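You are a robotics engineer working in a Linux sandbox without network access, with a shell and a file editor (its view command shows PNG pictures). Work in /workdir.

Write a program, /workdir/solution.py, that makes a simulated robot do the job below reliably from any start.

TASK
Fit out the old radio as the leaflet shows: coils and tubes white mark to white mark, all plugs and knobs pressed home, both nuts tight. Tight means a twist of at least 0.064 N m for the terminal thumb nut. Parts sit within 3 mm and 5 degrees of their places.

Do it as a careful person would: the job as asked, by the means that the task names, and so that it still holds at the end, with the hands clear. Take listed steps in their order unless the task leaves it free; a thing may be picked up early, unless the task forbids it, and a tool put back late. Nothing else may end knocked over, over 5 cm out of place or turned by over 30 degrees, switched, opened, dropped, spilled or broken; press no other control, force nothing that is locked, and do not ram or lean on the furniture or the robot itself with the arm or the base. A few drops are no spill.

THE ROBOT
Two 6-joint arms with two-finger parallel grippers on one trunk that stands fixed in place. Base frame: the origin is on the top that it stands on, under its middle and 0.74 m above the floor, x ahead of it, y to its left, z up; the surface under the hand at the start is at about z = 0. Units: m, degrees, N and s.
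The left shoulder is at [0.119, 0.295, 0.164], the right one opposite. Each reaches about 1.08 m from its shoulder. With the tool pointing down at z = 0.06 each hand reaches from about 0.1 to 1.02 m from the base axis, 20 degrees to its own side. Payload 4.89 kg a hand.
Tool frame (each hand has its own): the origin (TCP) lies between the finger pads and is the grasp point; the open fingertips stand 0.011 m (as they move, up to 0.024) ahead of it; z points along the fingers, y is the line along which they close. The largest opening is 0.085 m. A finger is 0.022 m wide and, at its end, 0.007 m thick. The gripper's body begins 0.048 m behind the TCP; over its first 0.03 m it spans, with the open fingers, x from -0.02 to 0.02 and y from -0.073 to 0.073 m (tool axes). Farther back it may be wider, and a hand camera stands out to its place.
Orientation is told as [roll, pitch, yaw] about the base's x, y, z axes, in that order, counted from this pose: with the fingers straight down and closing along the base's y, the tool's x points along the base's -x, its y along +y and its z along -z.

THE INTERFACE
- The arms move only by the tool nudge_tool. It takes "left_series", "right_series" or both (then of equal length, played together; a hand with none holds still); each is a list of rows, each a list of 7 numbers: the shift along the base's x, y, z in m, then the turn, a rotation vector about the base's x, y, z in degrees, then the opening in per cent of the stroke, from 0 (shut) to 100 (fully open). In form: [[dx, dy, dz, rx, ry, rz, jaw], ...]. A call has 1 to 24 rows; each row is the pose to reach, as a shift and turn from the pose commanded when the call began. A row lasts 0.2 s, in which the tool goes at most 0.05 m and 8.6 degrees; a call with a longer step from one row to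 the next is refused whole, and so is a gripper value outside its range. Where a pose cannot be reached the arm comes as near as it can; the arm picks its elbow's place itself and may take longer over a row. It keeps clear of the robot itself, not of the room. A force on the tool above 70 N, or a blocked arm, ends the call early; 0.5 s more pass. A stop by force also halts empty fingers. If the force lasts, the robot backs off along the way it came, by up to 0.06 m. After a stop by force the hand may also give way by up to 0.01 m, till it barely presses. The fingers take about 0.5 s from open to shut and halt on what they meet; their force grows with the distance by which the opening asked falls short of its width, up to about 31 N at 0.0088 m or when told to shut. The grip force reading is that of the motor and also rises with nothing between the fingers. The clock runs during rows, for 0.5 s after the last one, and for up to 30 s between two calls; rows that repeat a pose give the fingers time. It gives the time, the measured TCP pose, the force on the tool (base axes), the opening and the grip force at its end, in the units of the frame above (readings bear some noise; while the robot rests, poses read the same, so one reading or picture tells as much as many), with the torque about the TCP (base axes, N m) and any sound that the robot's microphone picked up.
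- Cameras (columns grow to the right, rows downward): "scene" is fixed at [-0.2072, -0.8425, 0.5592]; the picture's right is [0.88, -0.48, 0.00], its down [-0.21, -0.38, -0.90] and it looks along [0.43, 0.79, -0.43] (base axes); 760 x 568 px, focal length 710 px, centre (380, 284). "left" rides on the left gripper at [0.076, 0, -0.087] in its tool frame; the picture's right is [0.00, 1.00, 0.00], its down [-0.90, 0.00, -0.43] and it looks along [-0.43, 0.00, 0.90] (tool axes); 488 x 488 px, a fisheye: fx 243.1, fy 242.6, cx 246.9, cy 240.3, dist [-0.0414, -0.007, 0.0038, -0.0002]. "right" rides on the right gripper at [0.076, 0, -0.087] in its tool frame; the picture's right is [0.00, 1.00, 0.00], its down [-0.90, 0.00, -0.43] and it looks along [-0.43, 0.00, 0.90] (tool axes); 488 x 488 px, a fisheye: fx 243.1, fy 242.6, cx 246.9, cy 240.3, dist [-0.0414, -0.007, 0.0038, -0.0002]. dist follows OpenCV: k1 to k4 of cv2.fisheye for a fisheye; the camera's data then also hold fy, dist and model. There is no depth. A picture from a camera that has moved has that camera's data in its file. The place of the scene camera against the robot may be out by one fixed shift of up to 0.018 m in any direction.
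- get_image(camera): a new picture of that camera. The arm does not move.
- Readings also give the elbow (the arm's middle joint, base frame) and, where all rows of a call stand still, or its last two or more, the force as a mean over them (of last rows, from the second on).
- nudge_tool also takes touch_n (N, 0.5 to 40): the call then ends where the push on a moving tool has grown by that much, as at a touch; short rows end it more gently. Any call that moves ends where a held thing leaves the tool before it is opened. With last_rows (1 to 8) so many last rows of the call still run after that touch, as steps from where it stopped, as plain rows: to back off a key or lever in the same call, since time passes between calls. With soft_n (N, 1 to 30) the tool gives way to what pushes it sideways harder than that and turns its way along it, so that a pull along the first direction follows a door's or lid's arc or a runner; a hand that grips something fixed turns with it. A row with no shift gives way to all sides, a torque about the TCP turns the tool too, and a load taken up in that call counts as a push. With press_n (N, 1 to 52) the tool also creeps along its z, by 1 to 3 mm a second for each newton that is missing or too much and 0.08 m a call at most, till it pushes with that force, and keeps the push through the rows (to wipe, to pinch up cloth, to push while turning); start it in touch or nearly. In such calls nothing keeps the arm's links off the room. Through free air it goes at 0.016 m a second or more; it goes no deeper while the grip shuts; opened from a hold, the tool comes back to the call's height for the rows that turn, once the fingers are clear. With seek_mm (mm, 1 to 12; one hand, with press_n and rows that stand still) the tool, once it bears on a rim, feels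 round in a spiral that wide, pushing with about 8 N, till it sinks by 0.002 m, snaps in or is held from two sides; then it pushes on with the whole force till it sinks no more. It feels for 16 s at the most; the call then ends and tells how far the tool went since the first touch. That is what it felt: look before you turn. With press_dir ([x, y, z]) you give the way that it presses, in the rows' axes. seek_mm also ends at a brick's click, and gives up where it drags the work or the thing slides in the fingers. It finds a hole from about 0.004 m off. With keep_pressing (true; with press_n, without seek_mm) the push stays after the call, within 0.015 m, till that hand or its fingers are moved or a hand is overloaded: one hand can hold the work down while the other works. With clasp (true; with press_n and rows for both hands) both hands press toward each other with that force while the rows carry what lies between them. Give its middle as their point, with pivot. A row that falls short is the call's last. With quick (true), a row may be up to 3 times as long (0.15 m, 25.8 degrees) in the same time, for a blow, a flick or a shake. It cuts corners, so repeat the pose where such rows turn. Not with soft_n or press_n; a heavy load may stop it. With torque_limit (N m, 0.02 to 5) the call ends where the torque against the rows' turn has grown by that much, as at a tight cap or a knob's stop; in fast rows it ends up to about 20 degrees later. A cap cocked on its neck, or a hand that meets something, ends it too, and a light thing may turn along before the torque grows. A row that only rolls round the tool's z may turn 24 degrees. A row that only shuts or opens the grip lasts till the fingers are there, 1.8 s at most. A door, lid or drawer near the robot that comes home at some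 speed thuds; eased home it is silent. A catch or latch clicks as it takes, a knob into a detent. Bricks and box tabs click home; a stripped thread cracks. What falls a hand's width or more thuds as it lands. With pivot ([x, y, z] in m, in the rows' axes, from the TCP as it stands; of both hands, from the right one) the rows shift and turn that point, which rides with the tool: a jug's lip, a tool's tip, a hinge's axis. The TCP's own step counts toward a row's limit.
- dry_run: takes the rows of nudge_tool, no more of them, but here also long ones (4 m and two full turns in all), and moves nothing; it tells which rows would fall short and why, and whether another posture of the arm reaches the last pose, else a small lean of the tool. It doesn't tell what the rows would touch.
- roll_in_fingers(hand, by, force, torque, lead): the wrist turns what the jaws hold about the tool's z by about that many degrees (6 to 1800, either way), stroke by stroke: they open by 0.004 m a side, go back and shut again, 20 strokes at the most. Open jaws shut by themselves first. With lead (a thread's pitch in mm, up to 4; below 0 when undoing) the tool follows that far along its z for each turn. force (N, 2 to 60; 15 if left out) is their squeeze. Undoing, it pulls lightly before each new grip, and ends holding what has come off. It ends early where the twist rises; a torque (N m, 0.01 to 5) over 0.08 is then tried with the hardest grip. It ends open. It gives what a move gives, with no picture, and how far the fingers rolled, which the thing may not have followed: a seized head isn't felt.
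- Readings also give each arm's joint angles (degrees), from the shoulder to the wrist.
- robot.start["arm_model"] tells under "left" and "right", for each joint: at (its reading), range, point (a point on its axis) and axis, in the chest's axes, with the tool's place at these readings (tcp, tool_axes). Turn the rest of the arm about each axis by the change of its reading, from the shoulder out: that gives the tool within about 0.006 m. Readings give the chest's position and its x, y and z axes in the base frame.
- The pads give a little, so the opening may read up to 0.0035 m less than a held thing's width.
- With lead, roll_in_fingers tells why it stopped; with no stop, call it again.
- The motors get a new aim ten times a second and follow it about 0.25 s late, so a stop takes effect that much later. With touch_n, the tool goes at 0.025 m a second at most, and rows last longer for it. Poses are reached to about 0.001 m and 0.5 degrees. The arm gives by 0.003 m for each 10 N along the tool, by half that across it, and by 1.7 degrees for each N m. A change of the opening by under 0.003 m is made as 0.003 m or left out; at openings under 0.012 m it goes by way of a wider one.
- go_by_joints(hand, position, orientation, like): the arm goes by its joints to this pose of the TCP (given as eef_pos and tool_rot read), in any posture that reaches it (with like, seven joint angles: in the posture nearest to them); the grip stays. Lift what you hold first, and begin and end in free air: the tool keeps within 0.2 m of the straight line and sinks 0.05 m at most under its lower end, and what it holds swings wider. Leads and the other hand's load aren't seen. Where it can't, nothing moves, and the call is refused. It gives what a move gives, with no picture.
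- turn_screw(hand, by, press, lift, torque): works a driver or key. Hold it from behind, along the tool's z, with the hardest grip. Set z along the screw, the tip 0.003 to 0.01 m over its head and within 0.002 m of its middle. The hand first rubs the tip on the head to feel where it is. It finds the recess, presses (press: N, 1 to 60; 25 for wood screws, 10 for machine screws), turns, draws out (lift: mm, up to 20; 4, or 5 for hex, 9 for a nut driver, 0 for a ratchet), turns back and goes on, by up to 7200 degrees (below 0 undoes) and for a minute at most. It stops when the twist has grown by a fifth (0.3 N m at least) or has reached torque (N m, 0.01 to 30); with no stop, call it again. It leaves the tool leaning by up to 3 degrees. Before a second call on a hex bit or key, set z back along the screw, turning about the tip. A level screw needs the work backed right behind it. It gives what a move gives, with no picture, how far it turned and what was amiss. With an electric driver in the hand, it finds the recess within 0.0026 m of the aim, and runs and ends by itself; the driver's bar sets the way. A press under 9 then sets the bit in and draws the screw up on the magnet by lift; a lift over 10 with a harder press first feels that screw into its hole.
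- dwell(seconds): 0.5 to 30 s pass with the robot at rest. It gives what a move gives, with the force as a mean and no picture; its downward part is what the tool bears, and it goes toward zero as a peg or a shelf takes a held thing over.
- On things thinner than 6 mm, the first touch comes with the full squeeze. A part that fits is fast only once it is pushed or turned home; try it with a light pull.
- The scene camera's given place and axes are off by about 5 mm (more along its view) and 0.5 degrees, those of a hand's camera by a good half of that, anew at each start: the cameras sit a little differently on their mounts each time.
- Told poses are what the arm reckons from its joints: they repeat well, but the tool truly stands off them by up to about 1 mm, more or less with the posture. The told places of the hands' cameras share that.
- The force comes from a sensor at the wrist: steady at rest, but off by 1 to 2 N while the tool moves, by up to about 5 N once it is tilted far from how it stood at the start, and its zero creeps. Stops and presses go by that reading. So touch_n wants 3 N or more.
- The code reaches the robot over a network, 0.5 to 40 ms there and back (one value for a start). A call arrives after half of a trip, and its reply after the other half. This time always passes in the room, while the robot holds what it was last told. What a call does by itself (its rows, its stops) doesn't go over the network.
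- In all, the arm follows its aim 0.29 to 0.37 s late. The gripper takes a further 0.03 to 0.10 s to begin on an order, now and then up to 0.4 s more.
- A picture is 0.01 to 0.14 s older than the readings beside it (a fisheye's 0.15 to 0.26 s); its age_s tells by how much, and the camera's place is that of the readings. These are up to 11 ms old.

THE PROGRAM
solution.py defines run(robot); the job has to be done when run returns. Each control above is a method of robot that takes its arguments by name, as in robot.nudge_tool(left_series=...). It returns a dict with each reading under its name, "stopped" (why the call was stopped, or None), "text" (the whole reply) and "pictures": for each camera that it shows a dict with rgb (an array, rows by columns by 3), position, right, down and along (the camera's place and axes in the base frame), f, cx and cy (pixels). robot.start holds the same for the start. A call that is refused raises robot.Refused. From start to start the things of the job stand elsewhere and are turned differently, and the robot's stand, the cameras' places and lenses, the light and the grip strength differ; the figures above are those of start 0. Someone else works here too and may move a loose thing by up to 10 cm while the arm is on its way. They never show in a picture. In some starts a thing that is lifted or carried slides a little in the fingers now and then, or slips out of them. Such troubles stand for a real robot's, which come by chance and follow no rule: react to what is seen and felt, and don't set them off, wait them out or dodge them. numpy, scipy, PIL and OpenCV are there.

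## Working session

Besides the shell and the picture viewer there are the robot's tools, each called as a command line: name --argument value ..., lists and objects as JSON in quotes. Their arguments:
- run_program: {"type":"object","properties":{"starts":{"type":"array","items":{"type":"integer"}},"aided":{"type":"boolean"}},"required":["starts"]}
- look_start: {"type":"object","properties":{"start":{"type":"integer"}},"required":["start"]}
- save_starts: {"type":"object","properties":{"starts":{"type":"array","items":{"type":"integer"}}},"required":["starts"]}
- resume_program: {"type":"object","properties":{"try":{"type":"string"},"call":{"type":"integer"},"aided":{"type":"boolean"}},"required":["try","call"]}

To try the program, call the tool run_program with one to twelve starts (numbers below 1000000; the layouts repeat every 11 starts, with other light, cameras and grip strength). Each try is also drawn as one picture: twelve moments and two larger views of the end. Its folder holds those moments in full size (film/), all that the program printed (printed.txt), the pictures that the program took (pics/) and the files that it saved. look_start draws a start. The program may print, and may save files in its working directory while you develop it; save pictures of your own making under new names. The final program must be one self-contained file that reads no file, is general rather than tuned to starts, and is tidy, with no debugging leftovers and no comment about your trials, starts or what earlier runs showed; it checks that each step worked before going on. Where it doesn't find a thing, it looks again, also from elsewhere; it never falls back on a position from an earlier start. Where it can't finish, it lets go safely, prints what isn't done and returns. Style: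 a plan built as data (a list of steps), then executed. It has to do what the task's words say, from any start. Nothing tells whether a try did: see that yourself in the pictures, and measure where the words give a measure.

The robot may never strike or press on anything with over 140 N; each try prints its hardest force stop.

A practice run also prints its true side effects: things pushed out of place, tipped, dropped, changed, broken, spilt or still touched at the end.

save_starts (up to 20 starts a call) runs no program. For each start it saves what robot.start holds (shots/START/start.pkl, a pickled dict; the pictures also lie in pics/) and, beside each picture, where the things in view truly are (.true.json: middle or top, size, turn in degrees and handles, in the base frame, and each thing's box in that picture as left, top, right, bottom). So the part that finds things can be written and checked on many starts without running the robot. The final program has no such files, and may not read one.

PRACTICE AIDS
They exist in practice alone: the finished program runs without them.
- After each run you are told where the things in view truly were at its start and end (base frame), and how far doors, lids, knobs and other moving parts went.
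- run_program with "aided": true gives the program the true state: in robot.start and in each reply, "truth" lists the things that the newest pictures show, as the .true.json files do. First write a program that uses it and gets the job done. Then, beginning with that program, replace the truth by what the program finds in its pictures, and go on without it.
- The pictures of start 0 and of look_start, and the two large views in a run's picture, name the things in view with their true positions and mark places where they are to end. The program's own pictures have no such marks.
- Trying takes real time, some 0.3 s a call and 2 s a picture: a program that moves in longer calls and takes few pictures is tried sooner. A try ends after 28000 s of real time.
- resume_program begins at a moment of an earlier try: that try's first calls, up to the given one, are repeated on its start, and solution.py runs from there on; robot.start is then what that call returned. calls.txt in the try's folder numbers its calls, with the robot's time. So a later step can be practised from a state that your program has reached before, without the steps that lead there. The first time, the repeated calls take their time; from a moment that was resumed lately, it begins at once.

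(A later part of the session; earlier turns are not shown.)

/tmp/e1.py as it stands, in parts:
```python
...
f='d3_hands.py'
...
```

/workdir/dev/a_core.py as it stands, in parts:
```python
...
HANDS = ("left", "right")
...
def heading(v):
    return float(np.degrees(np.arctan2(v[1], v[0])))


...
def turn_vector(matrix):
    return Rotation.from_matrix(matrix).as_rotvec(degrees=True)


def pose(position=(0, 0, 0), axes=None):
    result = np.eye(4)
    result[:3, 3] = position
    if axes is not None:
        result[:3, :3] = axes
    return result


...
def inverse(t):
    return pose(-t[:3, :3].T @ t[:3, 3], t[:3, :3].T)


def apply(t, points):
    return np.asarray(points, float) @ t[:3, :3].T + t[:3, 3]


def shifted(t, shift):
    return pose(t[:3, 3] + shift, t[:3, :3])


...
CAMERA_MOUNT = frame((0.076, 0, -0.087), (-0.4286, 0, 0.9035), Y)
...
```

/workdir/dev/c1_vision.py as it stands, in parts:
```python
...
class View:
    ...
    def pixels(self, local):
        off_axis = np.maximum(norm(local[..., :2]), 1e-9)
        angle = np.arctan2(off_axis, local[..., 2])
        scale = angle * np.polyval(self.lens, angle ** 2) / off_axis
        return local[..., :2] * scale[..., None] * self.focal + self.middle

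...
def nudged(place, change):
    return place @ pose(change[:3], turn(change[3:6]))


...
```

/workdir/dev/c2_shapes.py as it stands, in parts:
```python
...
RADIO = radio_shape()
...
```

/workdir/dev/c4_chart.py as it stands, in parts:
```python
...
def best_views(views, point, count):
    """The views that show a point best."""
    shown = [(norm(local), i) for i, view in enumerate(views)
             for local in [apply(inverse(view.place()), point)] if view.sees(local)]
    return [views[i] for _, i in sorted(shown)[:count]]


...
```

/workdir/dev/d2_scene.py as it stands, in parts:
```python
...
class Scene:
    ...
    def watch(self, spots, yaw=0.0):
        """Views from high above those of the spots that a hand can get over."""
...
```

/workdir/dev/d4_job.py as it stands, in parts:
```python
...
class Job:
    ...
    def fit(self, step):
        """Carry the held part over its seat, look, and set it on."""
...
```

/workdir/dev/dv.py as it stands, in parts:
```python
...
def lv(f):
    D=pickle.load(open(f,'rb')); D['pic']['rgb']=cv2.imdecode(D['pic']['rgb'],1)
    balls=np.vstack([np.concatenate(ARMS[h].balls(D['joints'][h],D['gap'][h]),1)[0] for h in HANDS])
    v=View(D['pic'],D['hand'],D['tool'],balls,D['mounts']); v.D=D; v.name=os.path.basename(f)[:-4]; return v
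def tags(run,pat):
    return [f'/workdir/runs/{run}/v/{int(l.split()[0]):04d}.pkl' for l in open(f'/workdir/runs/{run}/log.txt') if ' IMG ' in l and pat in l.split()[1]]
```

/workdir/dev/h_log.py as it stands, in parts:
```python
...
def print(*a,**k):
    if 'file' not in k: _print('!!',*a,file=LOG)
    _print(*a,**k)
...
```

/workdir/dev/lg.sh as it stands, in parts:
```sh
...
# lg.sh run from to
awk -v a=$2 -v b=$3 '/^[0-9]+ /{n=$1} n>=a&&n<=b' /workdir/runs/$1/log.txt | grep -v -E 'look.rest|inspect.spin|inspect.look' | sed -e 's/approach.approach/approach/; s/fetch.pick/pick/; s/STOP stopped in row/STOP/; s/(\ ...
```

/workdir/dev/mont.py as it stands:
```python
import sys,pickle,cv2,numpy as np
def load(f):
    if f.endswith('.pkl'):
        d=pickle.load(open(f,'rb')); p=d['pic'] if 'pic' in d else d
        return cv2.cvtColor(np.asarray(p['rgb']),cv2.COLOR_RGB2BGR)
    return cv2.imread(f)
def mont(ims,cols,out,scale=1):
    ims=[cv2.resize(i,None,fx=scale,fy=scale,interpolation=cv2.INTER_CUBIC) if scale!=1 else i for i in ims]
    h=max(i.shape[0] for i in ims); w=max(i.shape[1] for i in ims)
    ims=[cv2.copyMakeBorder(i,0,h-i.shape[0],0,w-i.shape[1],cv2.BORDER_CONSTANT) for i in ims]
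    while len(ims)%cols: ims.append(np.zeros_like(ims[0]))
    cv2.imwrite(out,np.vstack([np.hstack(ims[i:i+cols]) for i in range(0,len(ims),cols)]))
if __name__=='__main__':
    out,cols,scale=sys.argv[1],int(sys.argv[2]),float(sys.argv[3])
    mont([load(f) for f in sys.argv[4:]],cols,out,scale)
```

```bash
cd /workdir; grep -H -E "fit survey.calibrate|refit_holder" runs/016_*/log.txt | cut -c10-150; for s in 40 42; do grep -E "refit_radio|home tool" runs/016_start$s/log.txt | head -8; done; cat dev/t13.py; grep IMG runs/016_start40/log.txt | head -20
```

```text
start33/log.txt:   fit survey.calibrate sup 0.79 d [0.9, -2.3, 0.0] [-0.0, -0.0, 0.1] cam [-0.22, 1.04, 4.61, -0.24, 0.14, 0.07]
start33/log.txt:   fit survey.calibrate sup 0.77 d [-0.4, -0.2, 0.0] [-0.0, 0.1, 0.0] cam [-1.1, 1.76, 1.04, 0.06, 0.14, 0.02]
start33/log.txt:   fit survey.refit_holder sup 0.96 d [1.6, 0.1, 0.1] [0.0, 0.0, 0.1] cam 
start34/log.txt:   fit survey.calibrate sup 0.62 d [-3.6, 2.0, -0.0] [-0.0, -0.0, 0.2] cam [1.79, -3.63, -2.18, -0.24, 0.25, -0.05]
start34/log.txt:   fit survey.calibrate sup 0.79 d [-0.9, -0.0, 0.0] [0.0, 0.1, -0.1] cam [-0.26, 2.12, 3.62, -0.16, -0.08, 0.07]
start34/log.txt:   fit survey.refit_holder sup 0.89 d [-4.6, 0.4, -0.1] [0.0, 0.0, -0.1] cam 
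start35/log.txt:   fit survey.calibrate sup 0.80 d [3.4, -1.5, -0.0] [-0.0, -0.0, -0.1] cam [2.25, 0.79, -0.08, -0.12, 0.2, -0.0]
start35/log.txt:   fit survey.calibrate sup 0.79 d [-0.6, 0.3, 0.0] [-0.0, 0.1, 0.0] cam [1.66, -0.91, 2.51, -0.3, -0.04, 0.19]
start35/log.txt:   fit survey.refit_holder sup 0.96 d [2.7, 1.6, -0.1] [0.0, 0.0, -0.1] cam 
start36/log.txt:   fit survey.calibrate sup 0.65 d [3.8, -1.0, -0.0] [-0.0, -0.0, -0.1] cam [3.01, -0.83, -2.27, -0.43, 0.0, 0.18]
start36/log.txt:   fit survey.calibrate sup 0.63 d [0.2, -0.1, 0.0] [-0.0, -0.0, 0.0] cam [1.72, -2.75, 0.43, -0.14, -0.1, -0.12]
start36/log.txt:   fit survey.refit_holder sup 0.92 d [1.4, -0.6, -0.0] [0.0, 0.0, 0.1] cam 
start37/log.txt:   fit survey.calibrate sup 0.73 d [-2.0, 2.2, 0.0] [-0.0, 0.0, -0.1] cam [-1.7, -2.48, -1.45, -0.12, -0.08, 0.02]
start37/log.txt:   fit survey.calibrate sup 0.74 d [0.1, -0.6, -0.0] [-0.0, -0.0, 0.1] cam [1.55, -2.16, -6.86, -0.08, 0.22, 0.11]
start37/log.txt:   fit survey.refit_holder sup 0.95 d [4.3, -2.3, -0.0] [0.0, 0.0, -0.0] cam 
start39/log.txt:   fit survey.calibrate sup 0.81 d [-1.9, 0.5, -0.0] [-0.0, -0.0, 0.2] cam [2.21, 0.83, -4.18, -0.25, -0.17, -0.3]
start39/log.txt:   fit survey.calibrate sup 0.62 d [-0.2, 0.2, -0.0] [0.0, -0.0, -0.1] cam [0.74, 1.76, -2.29, -0.1, 0.23, 0.18]
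start39/log.txt:   fit survey.refit_holder sup 0.91 d [-1.2, -2.3, -0.1] [0.0, 0.0, -0.0] cam 
start40/log.txt:   fit survey.calibrate sup 0.59 d [-0.2, -1.2, -0.0] [-0.0, 0.0, 0.0] cam [-1.94, -3.15, -2.26, -0.47, 0.3, 0.21]
start40/log.txt:   fit survey.calibrate sup 0.81 d [-6.2, 5.6, 0.0] [-0.0, 0.1, 0.1] cam [-0.02, 0.23, 0.86, -0.34, -0.04, -0.18]
start40/log.txt:   fit survey.refit_holder sup 0.68 d [-2.9, 0.7, -0.1] [0.0, 0.0, 0.1] cam 
start41/log.txt:   fit survey.calibrate sup 0.77 d [-0.4, 1.0, -0.0] [-0.0, 0.0, -0.3] cam [0.5, -0.47, -1.39, -0.25, -0.09, 0.36]
start41/log.txt:   fit survey.calibrate sup 0.77 d [0.4, 0.2, -0.0] [-0.0, -0.0, 0.1] cam [-1.73, -0.68, -1.42, -0.18, 0.34, 0.09]
start41/log.txt:   fit survey.refit_holder sup 0.93 d [0.1, 0.4, -0.1] [0.0, 0.0, -0.1] cam 
start42/log.txt:   fit survey.calibrate sup 0.59 d [1.7, 1.4, 0.0] [0.0, 0.0, 0.1] cam [-2.46, -3.17, 1.84, -0.64, 0.2, -0.09]
start42/log.txt:   fit survey.calibrate sup 0.73 d [-5.6, 5.5, -0.0] [-0.0, -0.0, 0.0] cam [0.94, -0.61, -3.37, -0.27, 0.14, 0.06]
start42/log.txt:   fit survey.refit_holder sup 0.72 d [-0.2, 1.6, 0.0] [0.0, 0.0, -0.1] cam 
start43/log.txt:   fit survey.calibrate sup 0.77 d [0.0, 6.2, 0.1] [0.0, 0.1, -0.0] cam [1.39, -1.64, 10.69, -0.11, -0.26, -0.14]
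start43/log.txt:   fit survey.calibrate sup 0.70 d [-0.2, -0.7, 0.0] [0.0, -0.0, 0.2] cam [-0.51, 0.91, 2.49, -0.46, 0.03, -0.19]
start43/log.txt:   fit survey.refit_holder sup 0.93 d [5.2, -0.8, -0.0] [0.0, 0.0, 0.2] cam 
   fit fit.refit_radio sup 0.62 d [-5.3, -5.6, -0.2] [0.0, -0.0, 0.1] cam 
   home tool [285.2, 61.1, 92.4]
   fit fit.refit_radio sup 0.64 d [-0.0, -0.3, -0.0] [0.0, -0.0, -0.1] cam 
   home tool [285.1, 61.1, 92.2]
   fit fit.refit_radio sup 0.63 d [0.3, -0.3, -0.0] [-0.0, -0.0, -0.1] cam 
   home tool [285.0, 60.7, 91.9]
   fit fit.refit_radio sup 0.60 d [-0.3, 0.2, 0.1] [-0.0, -0.0, 0.0] cam 
   home tool [285.1, 61.1, 91.8]
   fit fit.refit_radio sup 0.63 d [-4.7, -6.1, -0.0] [0.0, -0.0, 0.1] cam 
   home tool [362.2, 93.6, 96.1]
   fit fit.refit_radio sup 0.66 d [-0.0, 0.1, 0.0] [0.0, -0.0, -0.0] cam 
   home tool [362.1, 93.8, 94.9]
   fit fit.refit_radio sup 0.64 d [-0.2, -0.4, 0.0] [0.0, -0.0, -0.1] cam 
   home tool [362.4, 94.1, 93.0]
   fit fit.refit_radio sup 0.64 d [0.4, 0.1, 0.1] [0.0, -0.0, 0.0] cam 
   home tool [362.2, 93.8, 92.5]
from dv import *
ims=[]
for n in sys.argv[2:]:
    v=lv(f'/workdir/runs/{sys.argv[1]}/v/{int(n):04d}.pkl'); D=v.D; items=[]
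    if D['hold']: h,k,g,st=D['hold']; items.append((KINDS[k].shape,D['tool'][h]@g))
    else: items+=[(KINDS[k].shape,P) for k,P in D['loose']]
    ims.append(draw(v,items,scale=1.3,half=None))
    print(n,D['tag'],D['hand'],[(t['name'],t['centre'],t['yaw'],t['tilt']) for t in D['truth'] or [] if D['hold'] and TRUE.get(D['hold'][1],D['hold'][1])==t['name']], D['hold'] and apply(items[0][1],Z*(KINDS[k].length-0.014)/2))
mont(ims,min(3,len(ims)) if len(ims)!=4 else 2,'/workdir/pics/m1.png')
2 survey.look IMG left
4 survey.look IMG right
7 survey.watch.look IMG left
10 survey.watch.look IMG left
13 survey.watch.look IMG left
16 survey.watch.look IMG left
19 survey.watch.look IMG right
22 survey.watch.look IMG right
25 survey.watch.look IMG right
29 survey.watch.look IMG right
32 survey.calibrate.look IMG right
35 survey.calibrate.look IMG right
38 survey.calibrate.look IMG right
42 survey.calibrate.look IMG left
45 survey.calibrate.look IMG left
48 survey.calibrate.look IMG left
52 fetch.pick.approach.approach.look IMG left
60 fetch.pick.look IMG left
64 hand_over.look IMG left
66 hand_over.look IMG right
```

```bash
cd /workdir/dev; cat > t19.py <<'E'
from dv import *
def true_radio(v):
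    t=[t for t in v.D['truth'] if 'breadboard' in t['name']][0]; return np.array(t['centre']),t['yaw']
for s in map(int,sys.argv[2:]):
    run=f'{sys.argv[1]}_start{s}'
    close=[lv(f) for f in tags(run,'calibrate.look')]
    c,y=true_radio(close[0]); R0=close[0].D['radio']; R1=close[3].D['radio']; R2=lv(tags(run,'approach.look')[0]).D['radio']
    print(s,'true',c*1000,y,'| before',(R0[:2,3]-c[:2])*1000,round(heading(R0[:3,0]),1),'after right',(R1[:2,3]-c[:2])*1000,'after left',(R2[:2,3]-c[:2])*1000)
E
python3 t19.py 016 33 34 35 36 37 39 40 41 42 43
```

```text
33 true [221. -39.  33.] 79.0 | before [-2.108  -0.1575] 78.8 after right [0.3328 0.2901] after left [ 0.4224 -0.1819]
34 true [312. -53.  33.] -12.0 | before [ 3.6545 -2.8455] -12.4 after right [ 0.5582 -0.0818] after left [-0.2977  0.0851]
35 true [216. -18.  33.] 89.0 | before [-0.8343 -2.854 ] 89.0 after right [0.7459 0.5053] after left [ 0.3935 -0.0471]
36 true [400. -11.  33.] 84.0 | before [-1.2855 -3.9921] 84.4 after right [ 0.0468 -0.2729] after left [ 0.2065 -0.1101]
37 true [404.  49.  33.] 92.0 | before [1.8528 1.8321] 92.4 after right [-0.2203 -0.2417] after left [ 0.388  -0.1253]
39 true [288.  26.  33.] -88.0 | before [-0.3524 -1.7766] -88.0 after right [0.1056 0.1205] after left [0.3257 0.3041]
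40 true [215. -75.  33.] -100.0 | before [-5.4896 -4.8645] -99.9 after right [-6.6055 -4.4653] after left [-0.0188  0.6686]
41 true [278. -77.  33.] -29.0 | before [-0.5978 -1.2578] -29.0 after right [-0.4555 -0.2422] after left [ 0.0201 -0.3121]
42 true [311. -50.  33.] -92.0 | before [-6.8801 -3.5943] -92.3 after right [-5.519  -5.3673] after left [0.2219 0.0303]
43 true [311. -28.  33.] -91.0 | before [-5.04    0.2701] -90.7 after right [1.1866 0.1522] after left [0.478  0.3404]
```

```bash
cd /workdir/dev; cat > t20.py <<'E'
from dv import *
def true_radio(v):
    t=[t for t in v.D['truth'] if 'breadboard' in t['name']][0]; return np.array(t['centre']),t['yaw']
def hunt(shape,place,view,span=0.008):
    fits=[fit(shape,shifted(place,(x,y,0)),[view],[0.006,0.006,0.006,0.2,0.2,1],(6,4,3,2,1.5))[:2] for x,y in itertools.product((0,-span,span),repeat=2)]
    return max(fits,key=lambda e:e[1]),[round(f[1],2) for f in fits]
for run in sys.argv[1:]:
    close=[lv(f) for f in tags(run,'calibrate.look')]; far=[lv(f) for f in tags(run,'survey.watch.look')]
    c,y=true_radio(close[0]); radio=close[0].D['radio']; mounts=dict.fromkeys(HANDS,CAMERA_MOUNT)
    for v in close+far: v.mounts=mounts
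    for hand in reversed(HANDS):
        t0=time.time()
        vs=[v for v in close if v.hand==hand]
        res=[hunt(RADIO,radio,v) for v in vs]
        A=np.vstack([np.hstack([np.eye(3)[:,:2],-v.tools[hand][:3,:3]]) for v in vs]); b=np.concatenate([r[0][0][:3,3] for r in res])
        sol=np.linalg.lstsq(A,b,rcond=None)[0]; resid=abs(A@sol-b).max()
        mounts[hand]=shifted(mounts[hand],sol[2:]); radio=pose((*sol[:2],0),radio[:3,:3])
        fv=best_views([v for v in far if v.hand==hand],radio[:3,3],3)
        place,sup,ch=fit(RADIO,radio,vs+fv,[0.004,0.004,0.0003,0.1,0.1,1],(5,4,3,2,1.5,1.5),camera_sigma=[0.004]*3+[0.6]*3)
        mounts[hand]=nudged(mounts[hand],ch); radio=place
        old=lv(tags(run,'approach.look')[0]).D['mounts'][hand]; d=inverse(CAMERA_MOUNT)@mounts[hand]; dd=inverse(old)@mounts[hand]
        print(run[-2:],hand[0],[round(r[0][1],2) for r in res],'resid %.1f'%(resid*1000),'sup %.2f'%sup,'err',((radio[:2,3]-c[:2])*1000).round(1),'cam',(d[:3,3]*1000).round(1),turn_vector(d[:3,:3]).round(2),'vs old',(dd[:3,3]*1000).round(1),'t %.0f'%(time.time()-t0),flush=True)
E
(python3 t20.py 016_start{33,34,35,36,37,39,40,41,42,43} > o1.txt 2>&1 & python3 t20.py 012_start{22,23,24,25,26,27,28,29,30,31,32} > o2.txt 2>&1; wait); cat o1.txt o2.txt
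```

```text
33 r [0.78, 0.78, 0.81] resid 0.1 sup 0.79 err [0.3 0.3] cam [0.  0.9 5. ] [-0.24  0.08  0.05] vs old [ 0.3 -0.2  0.4] t 2
33 l [0.8, 0.79, 0.8] resid 0.1 sup 0.77 err [ 0.4 -0.2] cam [-1.1  1.6  1.5] [0.05 0.14 0.02] vs old [ 0.  -0.2  0.4] t 2
34 r [0.68, 0.68, 0.68] resid 0.1 sup 0.62 err [ 0.6 -0.1] cam [ 1.8 -3.6 -2.4] [-0.25  0.25 -0.06] vs old [ 0.   0.1 -0.2] t 2
34 l [0.82, 0.83, 0.81] resid 0.2 sup 0.78 err [-0.3  0.1] cam [-0.1  2.1  3.4] [-0.21 -0.11  0.06] vs old [ 0.1 -0.1 -0.2] t 2
35 r [0.82, 0.79, 0.81] resid 0.1 sup 0.80 err [0.7 0.5] cam [ 2.3  0.7 -0.1] [-0.13  0.19  0.  ] vs old [ 0.1 -0.1 -0. ] t 2
35 l [0.82, 0.79, 0.78] resid 0.2 sup 0.79 err [ 0.4 -0. ] cam [ 1.7 -0.9  2.5] [-0.3  -0.05  0.19] vs old [ 0.  0. -0.] t 1
36 r [0.7, 0.71, 0.66] resid 0.1 sup 0.64 err [ 0.  -0.3] cam [ 2.9 -0.6 -2.8] [-0.42  0.02  0.18] vs old [-0.1  0.3 -0.5] t 1
36 l [0.7, 0.7, 0.63] resid 0.1 sup 0.63 err [ 0.2 -0.1] cam [ 1.7 -2.5 -0. ] [-0.13 -0.1  -0.16] vs old [ 0.   0.3 -0.5] t 2
37 r [0.75, 0.77, 0.72] resid 0.1 sup 0.71 err [-0.2 -0.3] cam [-1.8 -2.6 -1.6] [-0.17 -0.06  0.02] vs old [-0.1 -0.1 -0.1] t 2
37 l [0.77, 0.78, 0.73] resid 0.1 sup 0.74 err [ 0.4 -0.1] cam [ 1.6 -2.1 -7.1] [-0.08  0.21  0.11] vs old [ 0.   0.1 -0.2] t 2
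39 r [0.81, 0.81, 0.86] resid 0.1 sup 0.80 err [0.1 0.1] cam [ 2.2  1.1 -4.7] [-0.25 -0.17 -0.3 ] vs old [ 0.   0.3 -0.6] t 2
39 l [0.7, 0.65, 0.74] resid 0.2 sup 0.62 err [0.3 0.3] cam [ 0.8  2.1 -2.9] [-0.1   0.23  0.17] vs old [ 0.   0.3 -0.6] t 2
40 r [0.81, 0.76, 0.83] resid 0.2 sup 0.78 err [0.1 0.2] cam [2.7 2.9 0.5] [-0.46  0.3   0.21] vs old [4.7 6.1 2.8] t 2
40 l [0.82, 0.82, 0.83] resid 0.0 sup 0.81 err [-0.   0.7] cam [-0.   0.3  0.8] [-0.33 -0.04 -0.18] vs old [-0.   0.1 -0.1] t 2
41 r [0.77, 0.81, 0.8] resid 0.1 sup 0.76 err [-0.5 -0.2] cam [ 0.7 -0.1 -2.2] [-0.25 -0.13  0.36] vs old [ 0.2  0.4 -0.8] t 2
41 l [0.78, 0.77, 0.78] resid 0.0 sup 0.74 err [ 0.  -0.3] cam [-1.6 -0.4 -2.2] [-0.2   0.31  0.07] vs old [ 0.1  0.3 -0.8] t 2
42 r [0.81, 0.8, 0.87] resid 0.1 sup 0.78 err [0.3 0.2] cam [2.9 2.2 4.6] [-0.59  0.23 -0.07] vs old [5.3 5.3 2.9] t 2
42 l [0.8, 0.78, 0.84] resid 0.1 sup 0.72 err [0.2 0. ] cam [ 0.9 -0.8 -3.1] [-0.27  0.15  0.06] vs old [-0.  -0.2  0.3] t 2
43 r [0.81, 0.78, 0.82] resid 0.1 sup 0.76 err [1.2 0.2] cam [ 1.4 -1.6 10.8] [-0.09 -0.27 -0.14] vs old [0.  0.  0.1] t 2
43 l [0.76, 0.77, 0.79] resid 0.1 sup 0.70 err [0.5 0.3] cam [-0.5  0.7  2.6] [-0.49  0.03 -0.22] vs old [ 0.  -0.2  0.1] t 1
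22 r [0.7, 0.73, 0.73] resid 0.1 sup 0.69 err [ 0.2 -0.2] cam [-1.6 -2.9  3.7] [-0.22  0.12 -0.29] vs old [ 0.1 -0.1  0.5] t 2
22 l [0.75, 0.74, 0.76] resid 0.1 sup 0.72 err [0.5 0.4] cam [-0.4 -0.   5.6] [-0.2   0.17 -0.31] vs old [ 0.  -0.2  0.5] t 2
23 r [0.74, 0.72, 0.72] resid 0.2 sup 0.68 err [0.6 0.1] cam [-1.4  1.4  0. ] [-0.3   0.5  -0.09] vs old [ 0.  -0.2  0.4] t 2
23 l [0.82, 0.81, 0.82] resid 0.1 sup 0.77 err [-0.1  0.1] cam [ 1.9 -2.7  4.3] [-0.25  0.1   0.01] vs old [ 0.2 -0.3  0.4] t 2
24 r [0.82, 0.79, 0.81] resid 0.1 sup 0.81 err [0.5 0.4] cam [ 1.7  0.5 -2.5] [0.07 0.42 0.2 ] vs old [-0.1  0.3 -0.8] t 2
24 l [0.74, 0.72, 0.7] resid 0.1 sup 0.70 err [0.9 0.1] cam [0.2 0.7 6. ] [-0.    0.03 -0.14] vs old [-0.   0.4 -0.8] t 1
25 r [0.76, 0.74, 0.75] resid 0.0 sup 0.72 err [-0.4  0.2] cam [2.3 2.8 2.9] [-0.22  0.27  0.02] vs old [ 0.5 -0.1  0.1] t 1
25 l [0.81, 0.81, 0.78] resid 0.1 sup 0.78 err [ 0.4 -0. ] cam [ 2.4 -0.3  5.3] [-0.3   0.01 -0.21] vs old [ 0.  -0.1  0.2] t 2
26 r [0.71, 0.76, 0.71] resid 0.1 sup 0.69 err [ 0.5 -0.2] cam [ 0.5 -0.7 -1.4] [-0.11  0.24  0.24] vs old [-0.1 -0.  -0.5] t 2
26 l [0.78, 0.79, 0.76] resid 0.1 sup 0.78 err [-0.4 -0.2] cam [1.  2.7 3. ] [-0.21  0.16 -0.25] vs old [ 0.   0.2 -0.4] t 2
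27 r [0.83, 0.82, 0.87] resid 0.1 sup 0.80 err [-0.2 -0.5] cam [ 3.4 -0.   2.4] [-0.18  0.3  -0.16] vs old [ 0.  -0.1  0.2] t 2
27 l [0.85, 0.87, 0.87] resid 0.1 sup 0.83 err [ 0.5 -0.3] cam [ 2.1 -3.4  1.7] [-0.5  -0.1   0.02] vs old [ 0.  -0.1  0.3] t 2
28 r [0.78, 0.8, 0.77] resid 0.0 sup 0.74 err [0.3 0.5] cam [-1.2 -1.1 -0.5] [-0.26 -0.08  0.23] vs old [ 0.1  0.2 -0.3] t 2
28 l [0.8, 0.79, 0.77] resid 0.1 sup 0.77 err [0.2 0.3] cam [ 0.7  1.3 -7.8] [-0.2  -0.11  0.23] vs old [ 0.1  0.1 -0.3] t 2
29 r [0.83, 0.84, 0.81] resid 0.1 sup 0.81 err [0.1 0.6] cam [ 0.7 -0.3  1.1] [-0.11  0.39 -0.07] vs old [ 0.  -0.1  0.3] t 2
29 l [0.78, 0.83, 0.79] resid 0.1 sup 0.77 err [0.2 0.3] cam [-0.5 -0.6  1.5] [ 0.03  0.23 -0.09] vs old [-0.  -0.1  0.3] t 2
30 r [0.71, 0.67, 0.7] resid 0.2 sup 0.61 err [-0.4 -0.4] cam [ 0.8  0.2 -4.6] [-0.26  0.08 -0.03] vs old [ 0.   0.2 -0.4] t 2
30 l [0.81, 0.8, 0.8] resid 0.1 sup 0.76 err [-0.2 -0. ] cam [-0.6 -0.7 -2.6] [-0.39  0.3  -0.29] vs old [ 0.   0.3 -0.4] t 2
31 r [0.79, 0.77, 0.82] resid 0.1 sup 0.73 err [0.3 0.7] cam [-0.7 -3.7 -6.3] [-0.11  0.4   0.21] vs old [ 0.   0.1 -0.2] t 2
31 l [0.84, 0.83, 0.84] resid 0.1 sup 0.80 err [0.1 0.2] cam [ 1.3 -3.5 -1.1] [-0.56 -0.25  0.02] vs old [-0.   0.1 -0.2] t 1
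32 r [0.83, 0.83, 0.86] resid 0.1 sup 0.78 err [0.7 0.5] cam [-1.   0.2 -3.8] [-0.07  0.14  0.24] vs old [ 0.   0.4 -0.8] t 2
32 l [0.82, 0.82, 0.84] resid 0.1 sup 0.76 err [-0.5  0.3] cam [-0.6 -0.4 -3.2] [ 0.11  0.37 -0.09] vs old [ 0.   0.4 -0.8] t 2
```

```bash
cd /workdir; n=$(grep -n "terminal 2" runs/016_start35/log.txt | head -1 | cut -d: -f1); tail -n +$n runs/016_start35/log.txt | grep -v -E "look.rest" | sed -e 's/approach.approach/approach/; s/fetch.pick/pick/; s/STOP stopped in row/STOP/' | cut -c1-210 | head -90
```

```text
===== thumb nut on terminal 2 wall 2172
   grasp thumb nut left direct at [139.9, -275.1, 5.4] tilt 0 w 18.0 spare 0.016
549 pick.approach.travel.make_way.drive r t=898.9 [51.0, -53.7, 389.6] [0.0, -0.2, 91.1] F [0.4, 0.2, 0.2] g 26.0 0.0    
550 pick.approach.travel.drive l t=902.4 [139.4, -275.2, 90.5] [-0.4, 0.1, -165.1] F [0.4, -0.2, 0.4] g 33.5 0.0    
552 pick.approach.look IMG left
   fit pick.approach.confirm.fit_resting sup 0.76 d [-0.5, -0.7, -0.0] [0.0, 0.0, 0.0] cam 
553 pick.settle.glide l t=904.1 [139.7, -275.3, 78.4] [-0.3, 0.0, -165.1] F [0.2, -0.3, 0.5] g 33.5 0.1    
554 pick.settle.glide l t=904.9 [139.1, -276.2, 74.3] [-0.3, 0.0, -165.1] F [-0.3, 0.2, 0.3] g 33.5 0.0    
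555 pick.settle.glide l t=905.8 [139.1, -276.4, 71.2] [-0.3, 0.0, -165.1] F [0.0, -0.1, 0.8] g 33.5 0.1    
556 pick.feel l t=908.2 [139.4, -275.8, 26.2] [0.3, 0.2, -165.1] F [0.0, -0.4, 0.6] g 33.2 0.0 {'touch_n': 6}   
557 pick.shut.grip.rest l t=909.6 [139.4, -275.8, 26.1] [0.3, 0.2, -164.6] F [0.2, -0.3, 0.8] g 16.7 37.0    
   hold left thumb nut fit [-0.1, -0.0, 26.1] axis [0.003, 0.0, -1.0] x 0.0
558 pick.glide l t=911.1 [139.4, -275.8, 90.6] [0.4, 0.2, -164.6] F [0.3, 0.1, 0.5] g 0.0 26.2  STOP 5 (left hand): the held thing left the tool; the commanded pose is now the measured one  
!! thumb nut on terminal 2: the left hand has lost its hold
!! The thumb nut has slipped out of the left hand.
559 notice_loss.let_go.grip.rest l t=912.6 [139.5, -275.8, 90.7] [0.4, 0.2, -164.6] F [0.2, -0.3, 0.0] g 20.1 0.2    
560 pick.search.watch.travel.make_way.drive l t=917.5 [273.8, -43.0, 347.5] [-0.2, 0.1, -142.0] F [0.5, -0.5, 0.5] g 20.1 0.0    
561 pick.search.watch.travel.drive r t=920.9 [235.6, -325.7, 285.4] [0.2, 0.2, -0.5] F [-0.2, 0.7, 0.5] g 85.3 0.1    
563 pick.search.watch.look IMG right
564 pick.search.watch.travel.drive r t=923.7 [255.8, -225.9, 285.0] [0.1, -0.2, -0.6] F [0.1, -0.4, 0.6] g 85.3 0.1    
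566 pick.search.watch.look IMG right
   grasp thumb nut left direct at [106.0, -251.4, 5.4] tilt 0 w 18.0 spare 0.016
567 pick.approach.travel.make_way.drive r t=930.1 [-182.6, -145.9, 389.4] [0.0, 0.1, 93.7] F [-0.1, 0.0, 0.8] g 85.3 0.1    
568 pick.approach.travel.drive l t=933.0 [106.3, -251.8, 91.2] [0.0, 0.1, -90.1] F [0.6, 0.0, 1.1] g 34.1 0.1    
570 pick.approach.look IMG left
   fit pick.approach.confirm.fit_resting sup 0.83 d [-0.2, -0.1, -0.0] [0.0, 0.0, 0.0] cam 
571 pick.settle.glide l t=934.7 [105.7, -251.3, 78.9] [-0.1, 0.1, -90.1] F [0.4, -0.3, 0.9] g 34.1 0.0    
572 pick.settle.glide l t=935.5 [106.5, -251.6, 74.7] [-0.1, 0.0, -90.1] F [0.0, -0.4, 1.0] g 34.1 0.1    
573 pick.settle.glide l t=936.4 [105.6, -251.3, 70.5] [-0.1, 0.0, -90.1] F [0.0, -0.2, 1.0] g 34.1 0.1    
574 pick.feel l t=938.8 [105.6, -251.7, 25.5] [0.3, 0.0, -89.6] F [0.0, -0.1, 1.0] g 34.1 0.0 {'touch_n': 6}   
575 pick.shut.grip.rest l t=940.2 [105.7, -251.7, 25.6] [0.3, 0.0, -89.6] F [0.3, 0.2, 1.1] g 16.7 36.6    
   hold left thumb nut fit [0.2, 0.0, 25.7] axis [0.0, 0.0, -1.0] x 0.0
576 pick.glide l t=941.9 [105.6, -251.5, 90.9] [0.4, -0.1, -89.6] F [0.4, -0.7, -0.7] g 16.7 36.8    
577 fit.travel.drive l t=945.6 [266.9, 131.8, 117.8] [0.2, -0.1, -45.8] F [0.0, 0.0, 0.7] g 16.7 36.4    
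579 fit.look IMG left
   fit fit.refit_radio sup 0.82 d [0.1, 0.1, 0.3] [0.0, -0.0, 0.0] cam 
   fit fit.check_grip.refit sup 0.70 d [0.1, -0.0, -0.2] [0.0, 0.2, 0.0] cam 
580 fit.settle.glide l t=947.5 [266.9, 131.6, 91.0] [0.2, -0.1, -45.8] F [0.3, -0.3, 0.4] g 16.7 36.6    
581 fit.settle.glide l t=948.4 [266.6, 131.4, 86.5] [0.2, -0.1, -46.3] F [-0.1, -0.2, 0.5] g 16.7 36.6    
582 fit.settle.glide l t=949.2 [267.6, 131.3, 83.5] [0.2, -0.1, -46.3] F [0.0, -0.6, 0.4] g 16.7 37.3    
   home tool [267.2, 131.4, 62.9]
583 fit.set_on.feel l t=952.4 [268.1, 131.2, 63.2] [-0.2, -0.2, -45.9] F [0.1, -0.5, 0.5] g 16.7 36.9 {'touch_n': 4}   
584 fit.glide l t=954.3 [267.8, 131.4, 103.2] [-0.2, -0.2, -45.9] F [-0.2, 0.0, -0.5] g 16.7 36.4    
!! thumb nut on terminal 2: it does not go on its post
585 lay_down.travel.drive l t=956.9 [470.6, 329.9, 90.4] [-0.2, 0.0, -44.9] F [-0.1, -0.7, 0.0] g 16.7 36.7    
586 lay_down.glide l t=958.6 [470.8, 329.9, 47.5] [-0.1, 0.0, -44.9] F [0.0, -0.1, 0.6] g 16.7 36.9    
587 lay_down.feel l t=961.1 [470.6, 329.9, 25.5] [-0.1, 0.0, -44.9] F [0.4, -0.3, 1.6] g 16.7 36.4 {'touch_n': 5} STOP 9 (left hand): the force on the tool changed by as much as was asked; the commanded pose no
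588 lay_down.let_go.grip.rest l t=962.6 [470.6, 329.9, 25.4] [-0.1, 0.0, -44.9] F [0.0, -0.3, 0.7] g 32.9 0.2    
589 lay_down.glide l t=964.0 [470.2, 329.8, 90.7] [-0.1, -0.1, -44.9] F [0.2, -0.2, 0.2] g 32.9 0.0    
   grasp thumb nut left direct at [470.0, 330.0, 5.4] tilt 0 w 18.0 spare 0.016
590 pick.approach.travel.drive l t=965.6 [470.2, 329.8, 90.5] [-0.1, 0.0, -44.9] F [0.0, 0.0, 0.0] g 32.9 0.1    
592 pick.approach.look IMG left
   fit pick.approach.confirm.fit_resting sup 0.82 d [-0.1, 0.7, -0.0] [0.0, 0.0, 0.0] cam 
593 pick.settle.glide l t=967.4 [469.5, 330.8, 79.2] [-0.2, 0.0, -44.9] F [0.0, -0.1, 0.3] g 32.9 0.0    
594 pick.settle.glide l t=968.2 [470.9, 330.6, 74.2] [-0.1, 0.0, -44.9] F [0.1, 0.1, 0.8] g 32.9 0.0    
595 pick.settle.glide l t=969.1 [469.9, 330.9, 71.1] [-0.1, 0.0, -44.9] F [-0.2, -0.5, 0.9] g 32.9 0.0    
596 pick.feel l t=971.5 [469.2, 331.1, 25.4] [-0.2, 0.0, -44.9] F [-0.2, -0.2, 0.7] g 32.9 0.0 {'touch_n': 6}   
597 pick.shut.grip.rest l t=973.1 [469.1, 331.1, 25.6] [0.3, 0.2, -44.9] F [0.1, 0.6, 0.9] g 16.7 36.8    
   hold left thumb nut fit [-0.9, 0.0, 25.6] axis [0.003, 0.0, -1.0] x 0.0
598 pick.glide l t=974.8 [469.4, 330.6, 90.6] [0.3, 0.2, -44.9] F [-0.2, -0.1, -0.5] g 16.7 36.8    
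599 fit.travel.drive l t=977.4 [266.1, 131.6, 117.8] [0.1, 0.2, -46.3] F [0.5, -0.2, -0.3] g 16.7 37.1    
601 fit.look IMG left
   fit fit.refit_radio sup 0.80 d [-0.2, 0.1, 0.1] [0.0, 0.0, 0.1] cam 
   fit fit.check_grip.refit sup 0.64 d [-0.7, -0.0, -0.1] [0.0, -0.0, 0.0] cam 
602 fit.settle.glide l t=979.4 [265.8, 132.0, 91.3] [0.1, 0.2, -46.3] F [0.2, -0.5, 0.3] g 16.7 36.6    
603 fit.settle.glide l t=980.2 [266.7, 131.9, 87.1] [0.1, 0.2, -45.8] F [-0.2, -0.3, 0.5] g 16.7 36.9    
604 fit.settle.glide l t=981.1 [265.8, 131.9, 83.0] [0.1, 0.2, -45.8] F [0.1, -0.4, 0.2] g 16.7 37.5    
   home tool [266.3, 132.0, 63.0]
605 fit.set_on.feel l t=984.3 [266.0, 131.8, 62.5] [0.1, 0.2, -45.8] F [-0.6, 0.0, 1.4] g 16.7 36.2 {'touch_n': 4}   
606 fit.glide l t=986.2 [265.7, 131.9, 102.5] [0.1, 0.2, -45.8] F [0.0, -0.2, -0.1] g 16.7 37.4    
!! thumb nut on terminal 2: it does not go on its post
607 lay_down.travel.drive l t=988.8 [469.4, 330.8, 90.6] [0.1, 0.1, -44.9] F [0.1, -0.5, -0.1] g 16.7 36.9    
608 lay_down.glide l t=990.5 [469.4, 330.7, 47.5] [0.2, 0.1, -44.9] F [-0.1, -0.4, 0.5] g 16.7 36.4    
609 lay_down.feel l t=993.0 [469.0, 330.6, 25.6] [0.1, 0.1, -44.9] F [0.1, -0.7, 0.9] g 16.7 36.5 {'touch_n': 5} STOP 9 (left hand): the force on the tool changed by as much as was asked; the commanded pose now
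610 lay_down.let_go.grip.rest l t=994.4 [469.0, 330.6, 25.6] [0.1, 0.1, -44.9] F [-0.1, -0.1, 0.9] g 32.9 0.1    
611 lay_down.glide l t=995.9 [469.0, 330.6, 90.5] [0.2, 0.1, -44.9] F [0.3, -0.2, 0.0] g 32.9 0.1    
   grasp thumb nut left direct at [470.0, 330.0, 5.4] tilt 0 w 18.0 spare 0.016
612 pick.approach.travel.drive l t=998.9 [470.0, 330.0, 90.3] [0.2, 0.1, 14.8] F [-0.2, -0.2, 0.1] g 32.9 0.0    
614 pick.approach.look IMG left
   fit pick.approach.confirm.fit_resting sup 0.85 d [-0.1, -0.1, -0.0] [0.0, 0.0, 0.0] cam 
615 pick.settle.glide l t=1000.7 [469.8, 329.7, 78.6] [0.2, 0.1, 14.7] F [0.1, -0.4, 0.6] g 32.9 0.1    
616 pick.settle.glide l t=1001.5 [469.8, 329.8, 74.5] [-0.5, -0.1, 15.2] F [-0.4, 0.0, 1.0] g 32.9 0.1    
617 pick.settle.glide l t=1002.4 [469.5, 329.7, 71.2] [-0.5, -0.1, 15.2] F [0.1, -0.1, 0.8] g 32.9 0.1    
618 pick.feel l t=1005.0 [470.0, 330.0, 26.2] [0.2, 0.2, 15.2] F [-0.1, -0.2, 0.9] g 32.9 0.0 {'touch_n': 6}   
619 pick.shut.grip.rest l t=1006.4 [470.0, 330.0, 26.3] [0.2, 0.1, 15.2] F [-0.5, -0.3, 1.3] g 17.7 36.7    
   hold left thumb nut fit [0.1, -0.0, 26.3] axis [0.002, 0.0, -1.0] x 0.0
620 pick.glide l t=1008.1 [469.9, 329.9, 91.3] [0.2, 0.1, 15.2] F [-0.3, 0.1, -0.6] g 17.7 36.5    
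621 fit.travel.drive l t=1010.7 [266.9, 131.3, 118.8] [0.0, 0.1, -16.1] F [0.3, 0.0, 0.1] g 17.7 36.6    
623 fit.look IMG left
   fit fit.refit_radio sup 0.63 d [0.0, -0.0, -0.1] [0.0, -0.0, 0.1] cam 
```

```bash
cd /workdir/dev; cat > t21.py <<'E'
from dv import *
ims=[]
for n in (552,570,592,614):
    v=lv(f'/workdir/runs/016_start35/v/{n:04d}.pkl'); D=v.D
    print(n,[t for t in D['truth'] if 'nut' in t['name']])
    P=[P for k,P in D['loose'] if 'nut' in k][0]
    c=v.pixels(apply(inverse(v.place()),P[:3,3]+0.005*Z))
    x,y=c.astype(int); ims.append(cv2.resize(v.rgb[y-25:y+25,x-25:x+25,::-1],None,fx=8,fy=8,interpolation=cv2.INTER_CUBIC))
mont(ims,4,'/workdir/pics/m1.png')
E
python3 t21.py
```

```text
552 [{'name': 'terminal thumb nut', 'centre': [0.266, 0.082, 0.043], 'size': [0.018, 0.018, 0.011], 'yaw': 143.0, 'tilt': 0, 'foot_top_z': [0.037, 0.048]}, {'name': 'terminal thumb nut', 'centre': [0.14, -0.275, 0.006], 'size': [0.018, 0.018, 0.011], 'yaw': 175.0, 'tilt': 0, 'foot_top_z': [0.0, 0.011]}]
570 [{'name': 'terminal thumb nut', 'centre': [0.266, 0.082, 0.043], 'size': [0.018, 0.018, 0.011], 'yaw': 143.0, 'tilt': 0, 'foot_top_z': [0.037, 0.048]}, {'name': 'terminal thumb nut', 'centre': [0.106, -0.251, 0.006], 'size': [0.018, 0.018, 0.011], 'yaw': -105.0, 'tilt': 180, 'foot_top_z': [0.0, 0.011]}]
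592 [{'name': 'terminal thumb nut', 'centre': [0.266, 0.082, 0.043], 'size': [0.018, 0.018, 0.011], 'yaw': 143.0, 'tilt': 0, 'foot_top_z': [0.037, 0.048]}, {'name': 'terminal thumb nut', 'centre': [0.47, 0.33, 0.006], 'size': [0.018, 0.018, 0.011], 'yaw': -65.0, 'tilt': 180, 'foot_top_z': [0.0, 0.011]}]
614 [{'name': 'terminal thumb nut', 'centre': [0.266, 0.082, 0.043], 'size': [0.018, 0.018, 0.011], 'yaw': 143.0, 'tilt': 0, 'foot_top_z': [0.037, 0.048]}, {'name': 'terminal thumb nut', 'centre': [0.47, 0.33, 0.006], 'size': [0.018, 0.018, 0.011], 'yaw': -65.0, 'tilt': 180, 'foot_top_z': [0.0, 0.011]}]
```

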